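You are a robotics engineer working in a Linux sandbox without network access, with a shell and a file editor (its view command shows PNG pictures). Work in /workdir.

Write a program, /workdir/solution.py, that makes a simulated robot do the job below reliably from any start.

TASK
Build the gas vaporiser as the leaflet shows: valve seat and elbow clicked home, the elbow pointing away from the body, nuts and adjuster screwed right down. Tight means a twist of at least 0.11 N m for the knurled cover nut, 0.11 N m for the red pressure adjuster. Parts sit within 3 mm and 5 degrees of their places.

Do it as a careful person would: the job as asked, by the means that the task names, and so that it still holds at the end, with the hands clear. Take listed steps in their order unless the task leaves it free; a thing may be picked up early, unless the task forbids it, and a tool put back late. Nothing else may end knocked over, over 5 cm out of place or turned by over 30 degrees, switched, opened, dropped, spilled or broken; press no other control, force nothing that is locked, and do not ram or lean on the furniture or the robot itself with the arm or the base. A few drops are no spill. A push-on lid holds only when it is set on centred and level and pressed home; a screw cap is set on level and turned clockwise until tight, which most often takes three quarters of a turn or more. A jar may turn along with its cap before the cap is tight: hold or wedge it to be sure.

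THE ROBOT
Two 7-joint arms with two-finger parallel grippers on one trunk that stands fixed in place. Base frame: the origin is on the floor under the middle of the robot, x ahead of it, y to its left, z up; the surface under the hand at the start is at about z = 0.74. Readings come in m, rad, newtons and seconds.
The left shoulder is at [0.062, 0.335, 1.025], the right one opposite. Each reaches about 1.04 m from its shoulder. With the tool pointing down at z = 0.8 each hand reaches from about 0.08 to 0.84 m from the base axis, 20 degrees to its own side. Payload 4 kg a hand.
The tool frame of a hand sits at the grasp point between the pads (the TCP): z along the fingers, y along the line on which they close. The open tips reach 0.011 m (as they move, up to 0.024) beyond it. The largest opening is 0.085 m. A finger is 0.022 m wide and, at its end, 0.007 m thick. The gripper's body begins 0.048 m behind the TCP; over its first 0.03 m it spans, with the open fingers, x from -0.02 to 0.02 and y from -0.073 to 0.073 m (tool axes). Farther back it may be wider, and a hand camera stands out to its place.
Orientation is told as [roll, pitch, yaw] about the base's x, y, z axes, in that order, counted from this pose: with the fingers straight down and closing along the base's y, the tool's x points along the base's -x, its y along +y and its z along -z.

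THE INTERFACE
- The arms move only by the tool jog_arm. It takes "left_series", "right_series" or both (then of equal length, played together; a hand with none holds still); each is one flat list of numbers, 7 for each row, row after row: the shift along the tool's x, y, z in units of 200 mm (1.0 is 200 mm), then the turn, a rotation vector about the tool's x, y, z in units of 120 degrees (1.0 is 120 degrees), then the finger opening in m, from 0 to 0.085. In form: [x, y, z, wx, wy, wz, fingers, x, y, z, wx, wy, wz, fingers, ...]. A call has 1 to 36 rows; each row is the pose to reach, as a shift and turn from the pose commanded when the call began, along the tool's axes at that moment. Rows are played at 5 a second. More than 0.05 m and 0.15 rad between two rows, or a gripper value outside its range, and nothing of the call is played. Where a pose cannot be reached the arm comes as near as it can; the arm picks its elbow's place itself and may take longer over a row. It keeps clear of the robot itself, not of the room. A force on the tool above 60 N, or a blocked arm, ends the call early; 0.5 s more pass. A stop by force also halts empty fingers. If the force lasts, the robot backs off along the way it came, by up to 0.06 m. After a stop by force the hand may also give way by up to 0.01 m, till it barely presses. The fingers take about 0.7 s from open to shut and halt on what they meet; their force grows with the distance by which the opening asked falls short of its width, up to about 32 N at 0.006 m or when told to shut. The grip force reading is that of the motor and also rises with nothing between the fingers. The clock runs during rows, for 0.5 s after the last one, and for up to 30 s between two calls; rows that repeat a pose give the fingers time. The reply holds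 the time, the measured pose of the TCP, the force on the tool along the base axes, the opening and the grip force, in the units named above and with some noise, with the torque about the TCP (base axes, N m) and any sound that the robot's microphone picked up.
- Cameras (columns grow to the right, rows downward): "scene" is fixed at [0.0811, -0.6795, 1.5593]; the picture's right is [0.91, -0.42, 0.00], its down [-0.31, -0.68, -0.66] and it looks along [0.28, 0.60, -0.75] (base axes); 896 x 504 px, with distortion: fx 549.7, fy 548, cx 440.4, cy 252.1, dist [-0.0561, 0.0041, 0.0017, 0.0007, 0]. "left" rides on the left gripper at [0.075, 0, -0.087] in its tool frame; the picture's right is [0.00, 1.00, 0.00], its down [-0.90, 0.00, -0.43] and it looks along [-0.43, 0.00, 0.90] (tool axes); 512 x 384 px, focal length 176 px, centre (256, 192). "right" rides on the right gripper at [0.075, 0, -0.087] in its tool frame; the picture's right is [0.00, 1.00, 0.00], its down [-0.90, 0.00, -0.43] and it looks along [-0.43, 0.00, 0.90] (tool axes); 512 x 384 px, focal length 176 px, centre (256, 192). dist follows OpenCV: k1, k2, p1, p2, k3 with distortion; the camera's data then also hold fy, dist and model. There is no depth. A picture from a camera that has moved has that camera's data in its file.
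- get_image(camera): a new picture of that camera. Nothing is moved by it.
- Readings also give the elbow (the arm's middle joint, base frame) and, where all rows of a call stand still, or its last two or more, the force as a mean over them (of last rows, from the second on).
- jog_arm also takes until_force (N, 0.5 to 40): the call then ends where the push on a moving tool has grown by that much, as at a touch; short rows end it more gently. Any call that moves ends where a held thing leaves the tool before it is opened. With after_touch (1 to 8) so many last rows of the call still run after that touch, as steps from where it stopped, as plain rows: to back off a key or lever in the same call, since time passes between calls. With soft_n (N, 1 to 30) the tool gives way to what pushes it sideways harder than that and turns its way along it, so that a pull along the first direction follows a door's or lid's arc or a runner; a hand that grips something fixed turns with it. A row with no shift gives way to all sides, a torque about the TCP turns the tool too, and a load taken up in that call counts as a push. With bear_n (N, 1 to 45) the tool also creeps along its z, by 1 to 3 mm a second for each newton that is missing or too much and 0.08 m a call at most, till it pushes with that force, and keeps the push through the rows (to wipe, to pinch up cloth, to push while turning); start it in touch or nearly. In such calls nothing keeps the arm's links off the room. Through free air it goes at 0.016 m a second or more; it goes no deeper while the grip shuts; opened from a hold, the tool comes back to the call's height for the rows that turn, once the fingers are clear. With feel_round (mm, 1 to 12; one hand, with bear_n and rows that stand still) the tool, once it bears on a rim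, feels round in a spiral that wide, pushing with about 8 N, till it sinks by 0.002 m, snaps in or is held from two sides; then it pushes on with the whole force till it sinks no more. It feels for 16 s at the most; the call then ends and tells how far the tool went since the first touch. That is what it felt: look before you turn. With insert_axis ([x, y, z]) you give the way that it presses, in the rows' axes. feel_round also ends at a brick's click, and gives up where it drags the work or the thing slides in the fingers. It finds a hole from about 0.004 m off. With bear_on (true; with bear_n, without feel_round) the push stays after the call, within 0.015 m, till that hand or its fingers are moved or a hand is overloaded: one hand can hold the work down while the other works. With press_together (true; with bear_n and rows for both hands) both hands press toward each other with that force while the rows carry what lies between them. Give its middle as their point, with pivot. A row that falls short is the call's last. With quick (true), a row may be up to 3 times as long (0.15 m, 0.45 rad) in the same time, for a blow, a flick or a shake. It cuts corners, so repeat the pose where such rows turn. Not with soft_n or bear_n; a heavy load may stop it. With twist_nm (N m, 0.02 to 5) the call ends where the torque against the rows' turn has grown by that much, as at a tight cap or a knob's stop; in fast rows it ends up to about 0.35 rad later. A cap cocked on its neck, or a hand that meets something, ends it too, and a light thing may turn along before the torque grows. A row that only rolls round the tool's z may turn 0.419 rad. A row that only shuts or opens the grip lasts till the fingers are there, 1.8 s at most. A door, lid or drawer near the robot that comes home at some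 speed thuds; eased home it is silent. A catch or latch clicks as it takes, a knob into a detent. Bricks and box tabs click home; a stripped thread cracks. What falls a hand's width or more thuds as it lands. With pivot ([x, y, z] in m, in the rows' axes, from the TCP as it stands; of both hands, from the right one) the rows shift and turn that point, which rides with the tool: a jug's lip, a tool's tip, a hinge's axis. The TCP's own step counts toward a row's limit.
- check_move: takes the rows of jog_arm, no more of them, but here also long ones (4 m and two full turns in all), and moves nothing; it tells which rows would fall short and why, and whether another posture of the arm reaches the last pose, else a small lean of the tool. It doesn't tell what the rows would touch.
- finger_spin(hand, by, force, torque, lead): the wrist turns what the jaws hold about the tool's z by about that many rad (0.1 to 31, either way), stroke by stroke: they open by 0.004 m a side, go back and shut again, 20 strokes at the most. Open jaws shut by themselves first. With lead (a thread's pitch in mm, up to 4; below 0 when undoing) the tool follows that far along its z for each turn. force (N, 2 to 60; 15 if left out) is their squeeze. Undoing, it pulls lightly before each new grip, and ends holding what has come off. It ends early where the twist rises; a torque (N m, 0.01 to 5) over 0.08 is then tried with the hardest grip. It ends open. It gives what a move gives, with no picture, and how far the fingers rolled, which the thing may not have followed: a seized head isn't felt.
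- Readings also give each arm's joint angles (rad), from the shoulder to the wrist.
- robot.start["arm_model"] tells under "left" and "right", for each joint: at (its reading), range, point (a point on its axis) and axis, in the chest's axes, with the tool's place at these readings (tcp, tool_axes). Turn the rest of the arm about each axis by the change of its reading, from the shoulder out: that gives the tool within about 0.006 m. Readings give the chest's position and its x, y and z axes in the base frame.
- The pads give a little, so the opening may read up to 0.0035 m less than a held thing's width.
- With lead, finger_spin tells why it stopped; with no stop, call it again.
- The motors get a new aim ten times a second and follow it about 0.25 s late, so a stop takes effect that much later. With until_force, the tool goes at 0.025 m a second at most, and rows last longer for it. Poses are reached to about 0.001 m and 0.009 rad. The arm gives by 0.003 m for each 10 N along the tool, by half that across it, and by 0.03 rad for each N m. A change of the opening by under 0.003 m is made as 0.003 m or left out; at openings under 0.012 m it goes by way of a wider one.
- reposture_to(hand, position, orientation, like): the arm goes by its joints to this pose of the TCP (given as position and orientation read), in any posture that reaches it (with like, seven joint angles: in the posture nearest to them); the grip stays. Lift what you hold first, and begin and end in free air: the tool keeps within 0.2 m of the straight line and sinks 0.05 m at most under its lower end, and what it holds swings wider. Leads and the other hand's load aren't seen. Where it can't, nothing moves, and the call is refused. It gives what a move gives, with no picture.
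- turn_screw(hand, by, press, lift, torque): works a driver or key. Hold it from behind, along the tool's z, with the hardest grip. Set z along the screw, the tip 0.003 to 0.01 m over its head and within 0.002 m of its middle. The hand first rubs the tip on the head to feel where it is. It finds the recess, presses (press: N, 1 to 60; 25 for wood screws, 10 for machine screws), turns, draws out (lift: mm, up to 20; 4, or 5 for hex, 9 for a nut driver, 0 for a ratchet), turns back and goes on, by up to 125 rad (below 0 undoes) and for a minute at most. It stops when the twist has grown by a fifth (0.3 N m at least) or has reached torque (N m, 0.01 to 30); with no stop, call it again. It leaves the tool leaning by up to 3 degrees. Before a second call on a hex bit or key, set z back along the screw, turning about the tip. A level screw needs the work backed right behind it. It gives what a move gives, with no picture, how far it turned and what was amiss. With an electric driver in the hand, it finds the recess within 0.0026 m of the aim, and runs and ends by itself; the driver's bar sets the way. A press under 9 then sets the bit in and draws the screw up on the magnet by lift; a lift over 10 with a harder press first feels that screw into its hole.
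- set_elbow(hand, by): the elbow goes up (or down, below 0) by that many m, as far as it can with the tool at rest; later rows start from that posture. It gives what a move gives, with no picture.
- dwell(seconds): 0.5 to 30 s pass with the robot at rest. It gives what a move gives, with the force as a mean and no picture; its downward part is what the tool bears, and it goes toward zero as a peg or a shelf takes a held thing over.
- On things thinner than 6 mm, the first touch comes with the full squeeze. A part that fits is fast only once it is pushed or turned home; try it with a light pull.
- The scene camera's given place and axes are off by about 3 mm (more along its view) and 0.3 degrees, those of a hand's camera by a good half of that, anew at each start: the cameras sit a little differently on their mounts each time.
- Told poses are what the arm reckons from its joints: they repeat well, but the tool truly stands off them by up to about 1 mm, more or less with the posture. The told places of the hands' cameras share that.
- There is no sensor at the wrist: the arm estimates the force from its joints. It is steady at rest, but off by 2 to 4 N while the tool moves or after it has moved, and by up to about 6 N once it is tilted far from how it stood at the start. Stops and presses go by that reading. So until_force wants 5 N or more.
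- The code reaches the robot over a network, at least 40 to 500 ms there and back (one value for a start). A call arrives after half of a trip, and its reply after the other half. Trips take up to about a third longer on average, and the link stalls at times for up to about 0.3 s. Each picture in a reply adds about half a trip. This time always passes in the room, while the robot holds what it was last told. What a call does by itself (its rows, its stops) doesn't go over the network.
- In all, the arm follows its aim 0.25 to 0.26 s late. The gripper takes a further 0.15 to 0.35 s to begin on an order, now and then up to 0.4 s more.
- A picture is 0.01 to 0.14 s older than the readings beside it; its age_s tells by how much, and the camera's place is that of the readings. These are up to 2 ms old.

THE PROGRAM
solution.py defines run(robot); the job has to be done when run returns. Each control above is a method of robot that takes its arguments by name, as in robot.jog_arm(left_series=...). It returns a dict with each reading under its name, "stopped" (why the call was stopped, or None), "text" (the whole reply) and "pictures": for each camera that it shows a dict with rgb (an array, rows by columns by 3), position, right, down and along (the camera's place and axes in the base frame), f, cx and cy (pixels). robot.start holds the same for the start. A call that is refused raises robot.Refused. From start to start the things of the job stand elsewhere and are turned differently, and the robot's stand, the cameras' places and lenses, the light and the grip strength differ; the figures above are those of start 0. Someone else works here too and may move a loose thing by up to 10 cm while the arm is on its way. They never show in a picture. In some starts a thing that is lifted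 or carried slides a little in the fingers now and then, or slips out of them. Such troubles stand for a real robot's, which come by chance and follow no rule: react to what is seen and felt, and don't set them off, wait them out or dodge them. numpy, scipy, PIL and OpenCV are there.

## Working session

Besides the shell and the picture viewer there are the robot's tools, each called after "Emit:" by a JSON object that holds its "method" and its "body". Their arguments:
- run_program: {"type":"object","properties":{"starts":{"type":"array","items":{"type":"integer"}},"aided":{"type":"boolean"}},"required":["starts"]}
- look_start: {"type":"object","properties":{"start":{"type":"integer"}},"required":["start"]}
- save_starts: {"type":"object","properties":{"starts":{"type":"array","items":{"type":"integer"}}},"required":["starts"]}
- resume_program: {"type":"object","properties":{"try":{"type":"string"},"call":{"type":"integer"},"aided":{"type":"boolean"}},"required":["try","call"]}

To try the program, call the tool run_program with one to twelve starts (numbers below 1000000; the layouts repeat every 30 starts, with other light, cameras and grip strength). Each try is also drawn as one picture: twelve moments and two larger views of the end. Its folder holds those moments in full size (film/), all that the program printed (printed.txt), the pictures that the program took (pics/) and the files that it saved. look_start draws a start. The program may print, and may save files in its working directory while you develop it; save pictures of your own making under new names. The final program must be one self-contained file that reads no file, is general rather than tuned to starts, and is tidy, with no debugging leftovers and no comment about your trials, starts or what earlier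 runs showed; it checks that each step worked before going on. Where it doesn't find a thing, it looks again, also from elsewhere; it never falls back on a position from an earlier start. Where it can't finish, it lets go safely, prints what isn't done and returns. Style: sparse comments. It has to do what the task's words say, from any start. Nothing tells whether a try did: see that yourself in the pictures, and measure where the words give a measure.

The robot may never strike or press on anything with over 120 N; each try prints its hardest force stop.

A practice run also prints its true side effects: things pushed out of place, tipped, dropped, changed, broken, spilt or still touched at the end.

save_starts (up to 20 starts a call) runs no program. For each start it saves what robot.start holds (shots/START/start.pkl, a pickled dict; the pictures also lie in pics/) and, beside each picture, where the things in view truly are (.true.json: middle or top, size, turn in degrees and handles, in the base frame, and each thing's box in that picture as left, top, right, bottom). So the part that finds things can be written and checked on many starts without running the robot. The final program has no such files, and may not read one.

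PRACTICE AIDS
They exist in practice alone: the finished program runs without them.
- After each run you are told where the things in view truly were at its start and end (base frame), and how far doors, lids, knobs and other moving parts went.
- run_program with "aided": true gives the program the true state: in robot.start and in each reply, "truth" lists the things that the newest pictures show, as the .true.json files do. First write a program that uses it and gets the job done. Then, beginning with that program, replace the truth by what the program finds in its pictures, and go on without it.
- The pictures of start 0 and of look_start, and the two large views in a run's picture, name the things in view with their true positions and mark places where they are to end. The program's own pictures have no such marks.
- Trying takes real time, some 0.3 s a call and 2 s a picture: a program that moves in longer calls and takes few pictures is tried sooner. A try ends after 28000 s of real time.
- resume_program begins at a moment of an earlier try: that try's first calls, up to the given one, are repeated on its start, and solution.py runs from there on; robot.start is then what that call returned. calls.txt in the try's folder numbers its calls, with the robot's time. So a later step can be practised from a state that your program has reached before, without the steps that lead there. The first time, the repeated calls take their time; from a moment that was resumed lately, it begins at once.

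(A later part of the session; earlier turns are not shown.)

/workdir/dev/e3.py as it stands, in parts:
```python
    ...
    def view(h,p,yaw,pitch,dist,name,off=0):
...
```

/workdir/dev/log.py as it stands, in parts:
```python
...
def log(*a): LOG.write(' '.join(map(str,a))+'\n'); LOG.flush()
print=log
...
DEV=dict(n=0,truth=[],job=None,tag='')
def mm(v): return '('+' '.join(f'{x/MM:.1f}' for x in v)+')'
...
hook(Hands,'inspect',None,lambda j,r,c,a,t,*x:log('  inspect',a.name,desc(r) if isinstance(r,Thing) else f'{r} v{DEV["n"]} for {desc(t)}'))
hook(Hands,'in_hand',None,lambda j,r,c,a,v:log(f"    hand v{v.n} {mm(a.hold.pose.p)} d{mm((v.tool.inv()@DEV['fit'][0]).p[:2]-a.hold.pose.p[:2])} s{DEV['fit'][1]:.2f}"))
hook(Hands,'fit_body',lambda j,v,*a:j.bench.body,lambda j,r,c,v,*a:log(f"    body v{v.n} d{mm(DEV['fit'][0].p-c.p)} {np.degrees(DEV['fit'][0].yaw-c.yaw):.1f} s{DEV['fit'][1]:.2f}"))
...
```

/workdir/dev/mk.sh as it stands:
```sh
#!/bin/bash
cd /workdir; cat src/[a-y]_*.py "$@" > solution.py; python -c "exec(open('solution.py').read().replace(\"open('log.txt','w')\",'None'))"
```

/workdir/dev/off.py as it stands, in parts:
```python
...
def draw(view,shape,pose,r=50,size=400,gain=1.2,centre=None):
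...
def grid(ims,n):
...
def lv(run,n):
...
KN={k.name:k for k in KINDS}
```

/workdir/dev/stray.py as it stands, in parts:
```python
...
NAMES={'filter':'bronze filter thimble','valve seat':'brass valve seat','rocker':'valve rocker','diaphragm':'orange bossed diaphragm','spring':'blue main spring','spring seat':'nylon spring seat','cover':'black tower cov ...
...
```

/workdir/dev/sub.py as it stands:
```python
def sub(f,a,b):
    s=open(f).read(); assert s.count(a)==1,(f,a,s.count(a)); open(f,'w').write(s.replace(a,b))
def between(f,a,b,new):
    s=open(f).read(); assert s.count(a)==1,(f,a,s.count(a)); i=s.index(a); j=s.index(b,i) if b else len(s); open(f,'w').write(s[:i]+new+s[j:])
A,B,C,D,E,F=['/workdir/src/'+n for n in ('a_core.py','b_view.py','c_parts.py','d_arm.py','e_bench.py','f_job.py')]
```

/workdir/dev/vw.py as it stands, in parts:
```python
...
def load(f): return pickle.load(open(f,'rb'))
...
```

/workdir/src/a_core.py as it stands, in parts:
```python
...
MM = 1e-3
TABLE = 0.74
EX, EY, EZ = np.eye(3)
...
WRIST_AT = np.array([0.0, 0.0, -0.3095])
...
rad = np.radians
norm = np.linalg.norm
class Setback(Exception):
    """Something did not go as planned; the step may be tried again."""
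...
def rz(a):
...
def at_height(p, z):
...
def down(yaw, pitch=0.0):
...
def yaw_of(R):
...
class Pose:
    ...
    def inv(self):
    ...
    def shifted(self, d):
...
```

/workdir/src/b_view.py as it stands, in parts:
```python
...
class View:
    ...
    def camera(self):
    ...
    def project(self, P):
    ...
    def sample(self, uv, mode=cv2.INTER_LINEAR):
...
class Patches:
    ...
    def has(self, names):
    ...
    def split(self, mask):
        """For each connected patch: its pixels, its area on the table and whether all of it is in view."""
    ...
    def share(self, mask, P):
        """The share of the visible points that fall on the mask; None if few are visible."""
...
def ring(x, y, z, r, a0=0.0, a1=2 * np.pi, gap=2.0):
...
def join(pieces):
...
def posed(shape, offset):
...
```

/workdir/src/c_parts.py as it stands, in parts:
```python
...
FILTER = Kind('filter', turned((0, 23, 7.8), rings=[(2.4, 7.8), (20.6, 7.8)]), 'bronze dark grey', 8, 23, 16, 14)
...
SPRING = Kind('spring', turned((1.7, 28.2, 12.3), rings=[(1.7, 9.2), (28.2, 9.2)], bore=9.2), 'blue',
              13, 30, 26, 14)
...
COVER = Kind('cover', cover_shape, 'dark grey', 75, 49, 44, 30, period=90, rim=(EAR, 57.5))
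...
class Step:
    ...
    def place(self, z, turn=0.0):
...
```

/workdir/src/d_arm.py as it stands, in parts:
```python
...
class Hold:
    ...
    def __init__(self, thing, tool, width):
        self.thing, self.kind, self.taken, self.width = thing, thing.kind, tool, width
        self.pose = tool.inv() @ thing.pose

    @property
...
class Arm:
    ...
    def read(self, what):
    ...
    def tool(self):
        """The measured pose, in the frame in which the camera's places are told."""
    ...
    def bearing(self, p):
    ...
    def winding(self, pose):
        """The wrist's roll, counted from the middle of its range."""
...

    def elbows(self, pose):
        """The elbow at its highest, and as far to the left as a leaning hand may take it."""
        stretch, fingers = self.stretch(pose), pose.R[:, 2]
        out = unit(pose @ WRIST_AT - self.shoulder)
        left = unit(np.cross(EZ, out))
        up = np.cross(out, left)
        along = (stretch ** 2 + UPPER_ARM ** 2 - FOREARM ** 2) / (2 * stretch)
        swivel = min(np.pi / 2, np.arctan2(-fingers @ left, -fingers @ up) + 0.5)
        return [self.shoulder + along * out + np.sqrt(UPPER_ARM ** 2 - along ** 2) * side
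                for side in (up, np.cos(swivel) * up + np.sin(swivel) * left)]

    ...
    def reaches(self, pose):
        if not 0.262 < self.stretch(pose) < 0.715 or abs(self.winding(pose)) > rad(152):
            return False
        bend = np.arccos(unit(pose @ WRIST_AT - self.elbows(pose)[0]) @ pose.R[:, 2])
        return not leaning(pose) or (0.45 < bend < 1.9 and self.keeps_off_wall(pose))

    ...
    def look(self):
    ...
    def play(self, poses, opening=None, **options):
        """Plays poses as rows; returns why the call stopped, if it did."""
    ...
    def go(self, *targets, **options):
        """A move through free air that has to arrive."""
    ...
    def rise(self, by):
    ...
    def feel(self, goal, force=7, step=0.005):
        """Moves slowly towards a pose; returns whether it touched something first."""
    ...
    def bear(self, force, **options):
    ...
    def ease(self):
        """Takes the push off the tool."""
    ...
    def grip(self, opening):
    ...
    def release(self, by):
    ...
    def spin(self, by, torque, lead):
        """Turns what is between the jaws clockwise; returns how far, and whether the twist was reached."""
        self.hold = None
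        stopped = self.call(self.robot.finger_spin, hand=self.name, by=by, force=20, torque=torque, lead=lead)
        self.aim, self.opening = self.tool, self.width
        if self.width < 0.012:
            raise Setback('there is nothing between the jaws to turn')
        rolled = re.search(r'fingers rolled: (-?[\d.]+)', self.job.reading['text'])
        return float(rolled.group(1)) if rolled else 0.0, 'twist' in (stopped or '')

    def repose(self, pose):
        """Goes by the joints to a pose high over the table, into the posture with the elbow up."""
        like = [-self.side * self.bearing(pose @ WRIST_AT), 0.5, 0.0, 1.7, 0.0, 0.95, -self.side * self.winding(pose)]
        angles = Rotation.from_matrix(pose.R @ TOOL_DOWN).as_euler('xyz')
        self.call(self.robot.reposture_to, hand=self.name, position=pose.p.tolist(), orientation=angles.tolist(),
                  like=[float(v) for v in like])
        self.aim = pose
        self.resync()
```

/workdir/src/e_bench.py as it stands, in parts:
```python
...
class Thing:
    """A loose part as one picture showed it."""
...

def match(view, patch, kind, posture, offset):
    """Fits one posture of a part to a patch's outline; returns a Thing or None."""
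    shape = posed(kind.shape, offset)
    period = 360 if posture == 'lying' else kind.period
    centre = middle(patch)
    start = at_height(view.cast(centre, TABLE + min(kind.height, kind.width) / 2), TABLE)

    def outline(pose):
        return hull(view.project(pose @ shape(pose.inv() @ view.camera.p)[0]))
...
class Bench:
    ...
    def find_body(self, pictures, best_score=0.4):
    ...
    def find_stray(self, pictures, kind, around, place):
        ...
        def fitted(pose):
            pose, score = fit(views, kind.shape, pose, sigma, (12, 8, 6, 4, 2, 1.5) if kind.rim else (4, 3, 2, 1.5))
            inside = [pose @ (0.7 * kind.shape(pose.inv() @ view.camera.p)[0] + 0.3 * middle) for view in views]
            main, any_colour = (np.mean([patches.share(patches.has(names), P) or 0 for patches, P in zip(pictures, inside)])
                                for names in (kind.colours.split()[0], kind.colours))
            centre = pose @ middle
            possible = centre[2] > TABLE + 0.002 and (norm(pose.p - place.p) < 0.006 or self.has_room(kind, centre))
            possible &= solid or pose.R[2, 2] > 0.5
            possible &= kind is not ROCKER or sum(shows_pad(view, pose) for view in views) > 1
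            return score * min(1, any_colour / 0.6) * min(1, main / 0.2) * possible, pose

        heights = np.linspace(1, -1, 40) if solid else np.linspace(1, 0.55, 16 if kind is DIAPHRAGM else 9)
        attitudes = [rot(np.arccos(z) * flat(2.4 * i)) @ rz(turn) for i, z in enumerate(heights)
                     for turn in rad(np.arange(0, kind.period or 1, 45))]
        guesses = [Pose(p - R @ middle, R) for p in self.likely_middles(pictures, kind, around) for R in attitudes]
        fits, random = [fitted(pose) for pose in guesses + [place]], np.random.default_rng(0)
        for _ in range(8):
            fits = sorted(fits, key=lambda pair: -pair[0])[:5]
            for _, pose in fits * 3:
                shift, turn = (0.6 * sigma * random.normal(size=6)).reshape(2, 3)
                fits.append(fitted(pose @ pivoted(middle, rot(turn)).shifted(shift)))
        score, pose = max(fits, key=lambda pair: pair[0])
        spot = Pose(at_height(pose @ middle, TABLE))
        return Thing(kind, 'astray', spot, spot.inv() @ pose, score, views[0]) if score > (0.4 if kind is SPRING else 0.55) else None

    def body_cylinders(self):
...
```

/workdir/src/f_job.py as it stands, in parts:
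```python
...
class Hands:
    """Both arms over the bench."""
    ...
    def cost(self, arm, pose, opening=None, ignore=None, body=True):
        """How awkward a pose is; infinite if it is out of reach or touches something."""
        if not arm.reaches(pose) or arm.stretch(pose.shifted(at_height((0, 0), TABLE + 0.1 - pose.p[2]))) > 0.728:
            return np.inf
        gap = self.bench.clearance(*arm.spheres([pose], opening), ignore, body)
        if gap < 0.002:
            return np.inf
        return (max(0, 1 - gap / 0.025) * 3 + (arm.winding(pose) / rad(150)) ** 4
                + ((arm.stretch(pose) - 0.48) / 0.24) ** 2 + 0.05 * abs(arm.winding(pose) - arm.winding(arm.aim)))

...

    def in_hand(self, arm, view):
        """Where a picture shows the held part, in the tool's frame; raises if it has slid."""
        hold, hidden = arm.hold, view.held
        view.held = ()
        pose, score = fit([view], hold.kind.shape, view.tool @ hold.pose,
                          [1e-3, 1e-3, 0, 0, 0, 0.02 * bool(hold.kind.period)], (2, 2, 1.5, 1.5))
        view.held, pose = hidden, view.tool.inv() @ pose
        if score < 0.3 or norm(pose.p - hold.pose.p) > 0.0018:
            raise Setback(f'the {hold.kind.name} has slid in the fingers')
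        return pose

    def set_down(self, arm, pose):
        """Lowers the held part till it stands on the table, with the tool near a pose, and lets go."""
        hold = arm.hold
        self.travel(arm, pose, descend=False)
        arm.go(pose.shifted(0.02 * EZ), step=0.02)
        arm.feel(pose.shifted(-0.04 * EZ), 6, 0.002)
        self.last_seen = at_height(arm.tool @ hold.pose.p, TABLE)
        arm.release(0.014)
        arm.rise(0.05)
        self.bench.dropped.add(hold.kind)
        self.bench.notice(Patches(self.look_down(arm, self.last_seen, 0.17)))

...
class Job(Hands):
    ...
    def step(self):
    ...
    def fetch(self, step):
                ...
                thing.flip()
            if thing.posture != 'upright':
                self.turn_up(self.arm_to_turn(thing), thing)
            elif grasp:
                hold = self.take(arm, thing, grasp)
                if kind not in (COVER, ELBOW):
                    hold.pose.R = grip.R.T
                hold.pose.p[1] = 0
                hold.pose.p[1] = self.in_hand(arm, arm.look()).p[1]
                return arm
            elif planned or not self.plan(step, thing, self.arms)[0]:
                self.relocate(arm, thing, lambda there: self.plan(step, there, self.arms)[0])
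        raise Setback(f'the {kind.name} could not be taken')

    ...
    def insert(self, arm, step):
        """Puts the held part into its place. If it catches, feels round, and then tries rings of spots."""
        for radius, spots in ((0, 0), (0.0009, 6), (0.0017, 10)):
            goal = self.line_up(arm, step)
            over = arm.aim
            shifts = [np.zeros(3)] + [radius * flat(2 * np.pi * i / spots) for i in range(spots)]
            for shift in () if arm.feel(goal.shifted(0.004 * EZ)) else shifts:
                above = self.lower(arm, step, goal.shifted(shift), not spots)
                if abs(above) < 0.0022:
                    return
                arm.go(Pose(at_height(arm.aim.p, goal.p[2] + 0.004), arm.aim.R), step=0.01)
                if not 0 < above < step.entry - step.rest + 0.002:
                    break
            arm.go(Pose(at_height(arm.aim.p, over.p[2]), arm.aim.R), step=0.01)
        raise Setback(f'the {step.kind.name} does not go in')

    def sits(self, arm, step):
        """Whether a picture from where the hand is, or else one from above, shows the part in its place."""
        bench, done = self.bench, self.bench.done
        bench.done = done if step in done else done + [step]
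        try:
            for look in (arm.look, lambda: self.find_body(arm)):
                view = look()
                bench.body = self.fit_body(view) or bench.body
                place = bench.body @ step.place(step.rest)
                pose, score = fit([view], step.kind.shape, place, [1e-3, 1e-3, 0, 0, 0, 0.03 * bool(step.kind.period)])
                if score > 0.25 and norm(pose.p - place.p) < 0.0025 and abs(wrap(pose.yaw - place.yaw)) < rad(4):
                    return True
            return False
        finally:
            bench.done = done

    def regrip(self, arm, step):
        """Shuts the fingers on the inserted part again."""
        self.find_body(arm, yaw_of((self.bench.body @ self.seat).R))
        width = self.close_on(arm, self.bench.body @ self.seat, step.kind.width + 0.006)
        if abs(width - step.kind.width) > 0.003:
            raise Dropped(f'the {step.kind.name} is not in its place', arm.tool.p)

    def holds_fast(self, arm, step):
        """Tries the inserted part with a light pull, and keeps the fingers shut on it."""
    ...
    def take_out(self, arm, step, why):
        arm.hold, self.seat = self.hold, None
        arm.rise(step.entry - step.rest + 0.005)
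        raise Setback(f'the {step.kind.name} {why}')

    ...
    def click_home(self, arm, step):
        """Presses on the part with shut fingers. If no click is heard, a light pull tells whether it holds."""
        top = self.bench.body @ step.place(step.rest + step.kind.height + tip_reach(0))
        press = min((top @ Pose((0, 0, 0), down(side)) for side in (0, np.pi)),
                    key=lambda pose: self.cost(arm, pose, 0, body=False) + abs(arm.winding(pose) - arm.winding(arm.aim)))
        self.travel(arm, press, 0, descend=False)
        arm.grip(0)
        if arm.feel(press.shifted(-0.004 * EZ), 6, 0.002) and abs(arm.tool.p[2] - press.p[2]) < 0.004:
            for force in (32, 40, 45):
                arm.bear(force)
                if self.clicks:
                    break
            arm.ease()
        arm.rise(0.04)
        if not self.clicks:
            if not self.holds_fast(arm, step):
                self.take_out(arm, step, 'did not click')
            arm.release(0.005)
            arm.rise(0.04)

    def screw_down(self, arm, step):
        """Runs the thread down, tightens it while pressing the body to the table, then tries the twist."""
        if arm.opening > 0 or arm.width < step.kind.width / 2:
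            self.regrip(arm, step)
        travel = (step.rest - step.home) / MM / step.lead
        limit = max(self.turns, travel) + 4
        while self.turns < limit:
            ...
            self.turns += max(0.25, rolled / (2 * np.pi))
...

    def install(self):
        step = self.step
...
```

```bash
cd /workdir && cat > dev/t13.py <<'EOF'
exec(open('/workdir/dev/off.py').read())
ims=[]
for r in sorted(glob.glob('/workdir/runs/0[12][90]_*')):
    run=r.split('/')[-1]
    for f in sorted(glob.glob(r+'/views/*.pkl')):
        d=pickle.load(open(f,'rb'))
        if len(d['done'])==7 and 'find_body' in d['by']:
            v=lv(run+'/../'+run,int(f[-7:-4])); b=v.b
            P=b.body@(ring(0,0,80,3,gap=1)[0]*MM); Q=b.body@(ring(0,0,91,14,gap=2)[0]*MM)
            a,c=np.median(v.sample(v.project(P)),0),np.median(v.sample(v.project(Q)),0)
            print(run,v.n,np.round(b.body.inv()@v.camera.p/MM),a.round(),c.round(),round(v.level))
            ims.append(draw(v,None,Pose(b.body@(0,0,0.091)),50,160)); break
cv2.imwrite('/workdir/v/hole.png',grid(ims,7))
EOF
python dev/t13.py
```

```text
019_start1 57 [  1.   1. 189.] [117. 101.  77.] [34. 29. 23.] 83
019_start3 61 [ -1.   2. 192.] [134. 126. 103.] [44. 42. 37.] 111
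019_start4 52 [ -1.   3. 193.] [132. 124. 104.] [41. 40. 36.] 102
019_start5 67 [  2.  -3. 189.] [174. 166. 148.] [49. 48. 49.] 92
019_start7 55 [  0.   0. 192.] [183. 177. 159.] [49. 48. 49.] 97
019_start8 52 [  0.   0. 190.] [135. 117.  91.] [37. 33. 28.] 80
019_start9 52 [  1.   2. 189.] [141. 142. 122.] [43. 44. 42.] 83
020_start10 52 [  2.  -2. 189.] [109. 100.  81.] [40. 37. 34.] 104
020_start11 154 [  2.  -0. 192.] [167. 157. 135.] [53. 51. 47.] 116
020_start12 52 [ -1.   1. 193.] [136. 123. 100.] [42. 38. 35.] 71
020_start13 52 [  1.   0. 189.] [91. 88. 75.] [29. 29. 27.] 75
020_start14 57 [ -1.   0. 192.] [118. 110.  88.] [36. 33. 29.] 91
020_start15 74 [ -1.   0. 189.] [84. 79. 66.] [21. 21. 20.] 43
020_start16 52 [  4.  -1. 193.] [161. 159. 138.] [44. 44. 42.] 87
020_start17 52 [ -2.   1. 194.] [176. 163. 137.] [56. 53. 50.] 97
020_start18 54 [  2.  -1. 191.] [167. 162. 145.] [45. 45. 45.] 94
020_start19 52 [  0.  -3. 191.] [112. 104.  88.] [35. 32. 31.] 98
020_start4 52 [ -1.   2. 194.] [137. 129. 108.] [44. 42. 38.] 106
020_start6 76 [ -1.  -2. 186.] [205. 195. 168.] [62. 60. 56.] 101
```

View /workdir/v/hole.png

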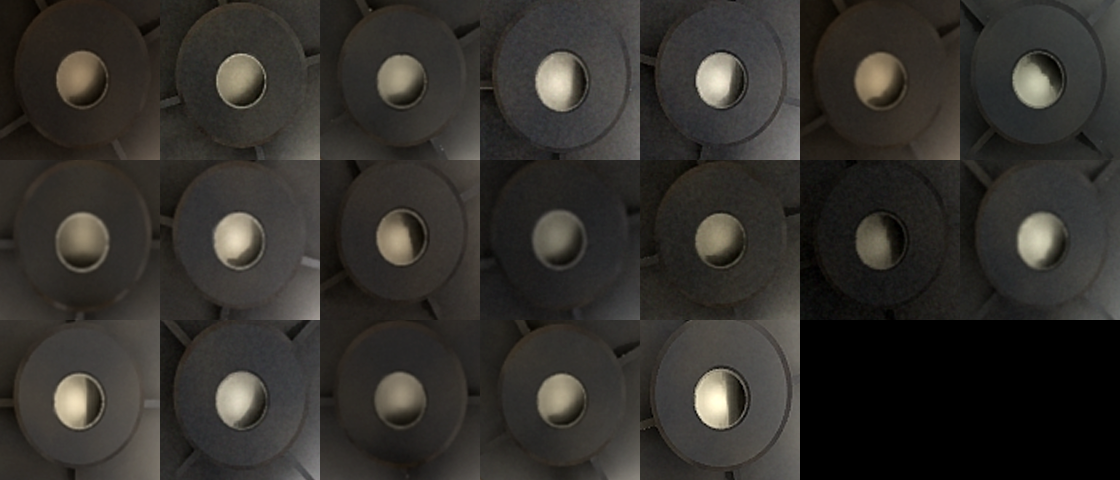

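```bash
cd /workdir && rm -rf /tmp/src_bak4 && cp -r src /tmp/src_bak4 && cat > /tmp/p.py <<'EOF'
exec(open('/workdir/dev/sub.py').read())
# 1 spin
sub(D,"""        if self.width < 0.012:
            raise Setback('there is nothing between the jaws to turn')
""","")
between(F,"    def screw_down(self, arm, step):","    def install(self):",'''    def tighten(self, arm, step):
        """Gives the thread a last turn while pressing the body to the table, then tries the twist."""
        arm.grip(0)
        arm.bear(8)
        arm.play([arm.aim @ Pose((0, 0, 0), rz(rad(a))) for a in (0, 3, 6, 9, 12, 12)], bear_n=8)
        arm.ease()
        arm.grip(step.kind.width + 0.008)
        return arm.spin(0.2, 0.13, step.lead)[1] and arm.width > step.kind.width / 2

    def screw_down(self, arm, step):
        """Runs the thread down two turns at a time, the hand going down with it, till it is tight."""
        travel = (step.rest - step.home) / MM / step.lead
        limit, doubts = max(self.turns, travel) + 4, 0
        if arm.opening > 0 or arm.width < step.kind.width / 2:
            self.regrip(arm, step)
        while self.turns < limit and doubts < 3:
            rolled, seated = arm.spin(4 * np.pi, 0.08, step.lead)
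            self.turns += max(0.25, rolled / (2 * np.pi))
            self.seat.p[2] = step.rest + self.hold.pose.p[2] - 0.7 * step.lead * MM * min(self.turns, travel)
            if arm.width < step.kind.width / 2 or (seated and self.turns < travel - 2.5):
                doubts += 1
                self.regrip(arm, step)
                continue
            arm.go(Pose(at_height(arm.aim.p, TABLE + self.seat.p[2]), down(yaw_of(arm.aim.R))))
            if seated and self.tighten(arm, step):
                return arm.rise(0.04)
        if not self.holds_fast(arm, step):
            self.take_out(arm, step, 'does not take the thread')
        raise Setback(f'the {step.kind.name} does not come down tight')

''')
sub(F,"""        \"\"\"Shuts the fingers on the inserted part again.\"\"\"
""","""        \"\"\"Shuts the fingers on the inserted part again.\"\"\"
        if arm.opening < 0.003 < arm.width:
            arm.release(0.006)
""")
# 2 click
sub(F,"""        if arm.feel(press.shifted(-0.004 * EZ), 6, 0.002) and abs(arm.tool.p[2] - press.p[2]) < 0.004:
""","""        arm.feel(press.shifted(-0.008 * EZ), 6, 0.002)
        if abs(arm.tool.p[2] - press.p[2]) < 0.004:
""")
# 3 in hand
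between(F,"    def in_hand(self, arm, view):","    def set_down(",'''    def in_hand(self, arm, view):
        """How far a picture shows the held part off its place between the fingers; raises if it has slid."""
        hold, hidden = arm.hold, view.held
        shape = posed(hold.kind.shape, Pose((0, 0, 0), hold.pose.R))
        sigma, view.held = [4e-4, 1e-3, 2e-3, 0, 0, 0.02 * bool(hold.kind.period)], ()
        pose, score = max((fit([view], shape, view.tool @ Pose(hold.pose.p + sag * EZ), sigma, (2, 2, 1.5, 1.5))
                           for sag in (0, 0.003, 0.006)), key=lambda pair: pair[1])
        view.held, off = hidden, view.tool.inv() @ pose.p - hold.pose.p
        hold.sag = off[2] if hold.sag is None else hold.sag
        if score < 0.3 or norm(off[:2]) > 0.0018 or off[2] > min(hold.sag + 0.002, 0.007):
            raise Setback(f'the {hold.kind.name} has slid in the fingers')
        return off

''')
sub(F,"hold.pose.p[1] = self.in_hand(arm, arm.look()).p[1]","hold.pose.p[1] = self.in_hand(arm, arm.look())[1]")
sub(D,"        self.pose = tool.inv() @ thing.pose\n","        self.pose, self.sag = tool.inv() @ thing.pose, None\n")
# 4 standing strays
sub(E,"""            main, any_colour = (np.mean([patches.share(patches.has(names), P) or 0 for patches, P in zip(pictures, inside)])
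                                for names in (kind.colours.split()[0], kind.colours))
""","""            main, any_colour = (np.mean([seen.share(seen.has(names), P) or 0 for seen, P in zip(pictures, inside)])
                                for names in (kind.colours.split()[0], kind.colours))
            main = any_colour if kind is FILTER and abs(pose.R[2, 2]) > 0.99 else main
""")
sub(E,"""        fits, random =""","""        guesses += [Pose(self.on_top(around + (x, y, 0)), place.R) for x, y in product((-0.008, 0, 0.008), repeat=2)]
        fits, random =""")
sub(E,"""        return Thing(kind, 'astray', spot, spot.inv() @ pose, score, views[0]) if score > (0.4 if kind is SPRING else 0.55) else None
""","""        found = score > (0.4 if kind is SPRING else 0.55)
        return Thing(kind, 'astray', spot, spot.inv() @ pose, score, views[0]) if found else None

    def on_top(self, p):
        \"\"\"The point over a spot at which a thing would stand on the body, or else on the table.\"\"\"
        return at_height(p, TABLE + max([0] + [h for x, y, r, h in self.body_cylinders() if norm(p[:2] - (x, y)) < r]))
""")
# 5 shaken, spring seat under the cover
sub(E,"def match(view, patch,",'''def shows_spring_seat(view, cover):
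    hole, tower = (view.sample(view.project(cover @ (ring(0, 0, 47, r, gap=1)[0] * MM)))[:, 1] for r in (3, 14))
    return np.percentile(hole, 75) > 1.8 * np.median(tower)


def match(view, patch,''')
sub(F,"for look in (arm.look, lambda: self.find_body(arm)):","for look in [arm.look] * (step.kind is not COVER) + [lambda: self.find_body(arm)]:")
sub(F,"""< rad(4):
                    return True
""","""< rad(4):
                    return step.kind is not COVER or shows_spring_seat(view, place)
""")
sub(F,"        raise Setback(f'the {step.kind.name} does not go in')","        self.shaken = True\n        raise Setback(f'the {step.kind.name} does not go in')")
sub(F,"        arm.hold, self.seat = self.hold, None\n","        arm.hold, self.seat, self.shaken = self.hold, None, True\n")
# 6 crossing
sub(D,"""    def elbows(self, pose):""","""    def crossing(self, pose):
        \"\"\"The angle by which the arm points across the trunk.\"\"\"
        return -self.side * self.bearing(pose @ WRIST_AT)

    def elbows(self, pose):""")
sub(D,"""abs(self.winding(pose)) > rad(152):""","""abs(self.winding(pose)) > rad(152) or self.crossing(pose) > rad(62):""")
sub(D,"like = [-self.side * self.bearing(pose @ WRIST_AT), 0.5,","like = [self.crossing(pose), 0.5,")
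sub(F,"(max(0, 1 - gap / 0.025) * 3 + (arm.winding(pose) / rad(150)) ** 4\n","(max(0, 1 - gap / 0.025) * 3 + (arm.winding(pose) / rad(150)) ** 4 + max(0, arm.crossing(pose) - 0.8) * 5\n")
EOF
python /tmp/p.py && cat > dev/t14.py <<'EOF'
exec(open('/workdir/dev/stray.py').read())
class A: pass
for r in sorted(glob.glob('/workdir/runs/'+sys.argv[1])):
    run=r.split('/')[-1]; hold=None; out=[]
    for f in sorted(glob.glob(r+'/views/*.pkl')):
        d=pickle.load(open(f,'rb')); by=d['by']
        if not d['hold'] or not (by[-1]=='fetch' or 'line_up' in by): continue
        v=lv(run+'/../'+run,int(f[-7:-4])); kind=KN[d['hold'][0]]
        if by[-1]=='fetch':
            if out and any(x[0] for x in out) or any(x[2]>2 for x in out): print(run,n0,hold.kind.name,' '.join(x[1] for x in out))
            hold=A(); hold.kind,hold.sag=kind,None; out=[]; n0=v.n
        if hold is None: continue
        hold.pose=Pose(*d['hold'][1:]); a=A(); a.hold=hold
        T=[t for t in d['truth'] if t['name']==NAMES[kind.name]]
        if not T: continue
        t=min(T,key=lambda t:norm(np.array(t['centre'])-v.tool.p)); true=(v.tool.p[2]-t['foot_top_z'][0]-hold.pose.p[2])/MM
        _f=fit; got=[]
        def fit(*a,**k): r=_f(*a,**k); got.append(r); return r
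        try: Hands.in_hand(None,a,v); bad=False
        except Setback: bad=True
        fit=_f; p,s=max(got,key=lambda x:x[1]); off=(v.tool.inv()@p.p-hold.pose.p)/MM
        out.append((bad,f"[{'X' if bad else ''}{true:.0f}:{off[2]:.1f},y{off[1]:.1f},s{s:.1f}]",true))
EOF
python dev/t14.py '0[12][90]_*' | cut -c1-260
```

```text
019_start5 78 nut [20:0.5,y-1.4,s0.4]
019_start7 26 rocker [21:5.4,y-0.0,s0.7]
020_start10 46 cover [0:-1.0,y-0.5,s0.6] [X0:1.0,y0.2,s0.6] [1:0.6,y0.2,s0.6]
020_start11 129 diaphragm [0:0.4,y0.2,s0.9] [X3:4.4,y-0.0,s0.9] [X4:4.3,y-0.1,s0.9] [X4:2.9,y0.0,s0.9] [X4:3.0,y-0.0,s1.0]
020_start12 59 nut [4:4.2,y0.3,s0.8]
020_start13 46 cover [-0:-0.4,y-0.2,s0.6] [X3:2.3,y-0.1,s0.7] [X3:3.5,y0.0,s0.6]
020_start15 59 cover [0:1.3,y-0.1,s0.7] [X4:5.0,y-0.0,s0.7] [X4:5.1,y-0.0,s0.7] [X5:3.7,y0.2,s0.7] [X6:3.5,y0.2,s0.7] [X4:5.1,y0.2,s0.6] [X4:5.0,y0.1,s0.6]
020_start6 48 rocker [0:0.6,y-0.0,s0.9] [3:0.7,y0.2,s0.9] [2:0.7,y0.1,s0.9]
```

```bash
cd /workdir && python - <<'EOF'
exec(open('/workdir/dev/sub.py').read())
sub(F,"min(hold.sag + 0.002, 0.007)","min(hold.sag + 0.0023, 0.0038)")
sub('/workdir/dev/log.py',"""d{mm((v.tool.inv()@DEV['fit'][0]).p[:2]-a.hold.pose.p[:2])} s{DEV['fit'][1]:.2f}\"))""","""d{r if isinstance(r,Exception) else mm(r)}\"))""")
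EOF
python dev/t14.py '0[12][90]_*' | cut -c1-100; timeout 500 python dev/t12.py '0[12][089]_*' filter
```

```text
019_start5 78 nut [20:0.5,y-1.4,s0.4]
019_start7 26 rocker [X21:5.4,y-0.0,s0.7]
020_start11 129 diaphragm [0:0.4,y0.2,s0.9] [X3:4.4,y-0.0,s0.9] [X4:4.3,y-0.1,s0.9] [X4:2.9,y0.0,s0.
020_start12 59 nut [X4:4.2,y0.3,s0.8]
020_start13 46 cover [-0:-0.4,y-0.2,s0.6] [X3:2.3,y-0.1,s0.7] [X3:3.5,y0.0,s0.6]
020_start15 59 cover [0:1.3,y-0.1,s0.7] [X4:5.0,y-0.0,s0.7] [X4:5.1,y-0.0,s0.7] [X5:3.7,y0.2,s0.7] [
020_start6 48 rocker [0:0.6,y-0.0,s0.9] [3:0.7,y0.2,s0.9] [2:0.7,y0.1,s0.9]
018_start1 v18 filter    true[ 27 -25  18] t90 | s0.67 err1 t85 11s
018_start1 v33 filter    true[ 15 -18  18] t90 | s0.82 err2 t93 11s
018_start1 v51 filter    true[ -2 -32  18] t90 | s0.75 err1 t94 8s
018_start4 v18 filter    true[19 50 55] t0 | s0.82 err1 t1 13s
018_start5 v20 filter    true[114 102   8] t90 | s0.77 err1 t92 12s
019_start6 v20 filter    true[15 28 21] t0 | s0.83 err2 t2 10s
020_start11 v21 filter    true[13 35 29] t0 | s0.73 err1 t3 11s
020_start11 v102 filter    true[12 26 24] t50 | s0.82 err1 t47 12s
020_start11 v106 filter    true[12 25 25] t52 | s0.76 err1 t132 12s
```

```bash
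cd /workdir && bash dev/mk.sh dev/log.py
```

```text
(no output)
```

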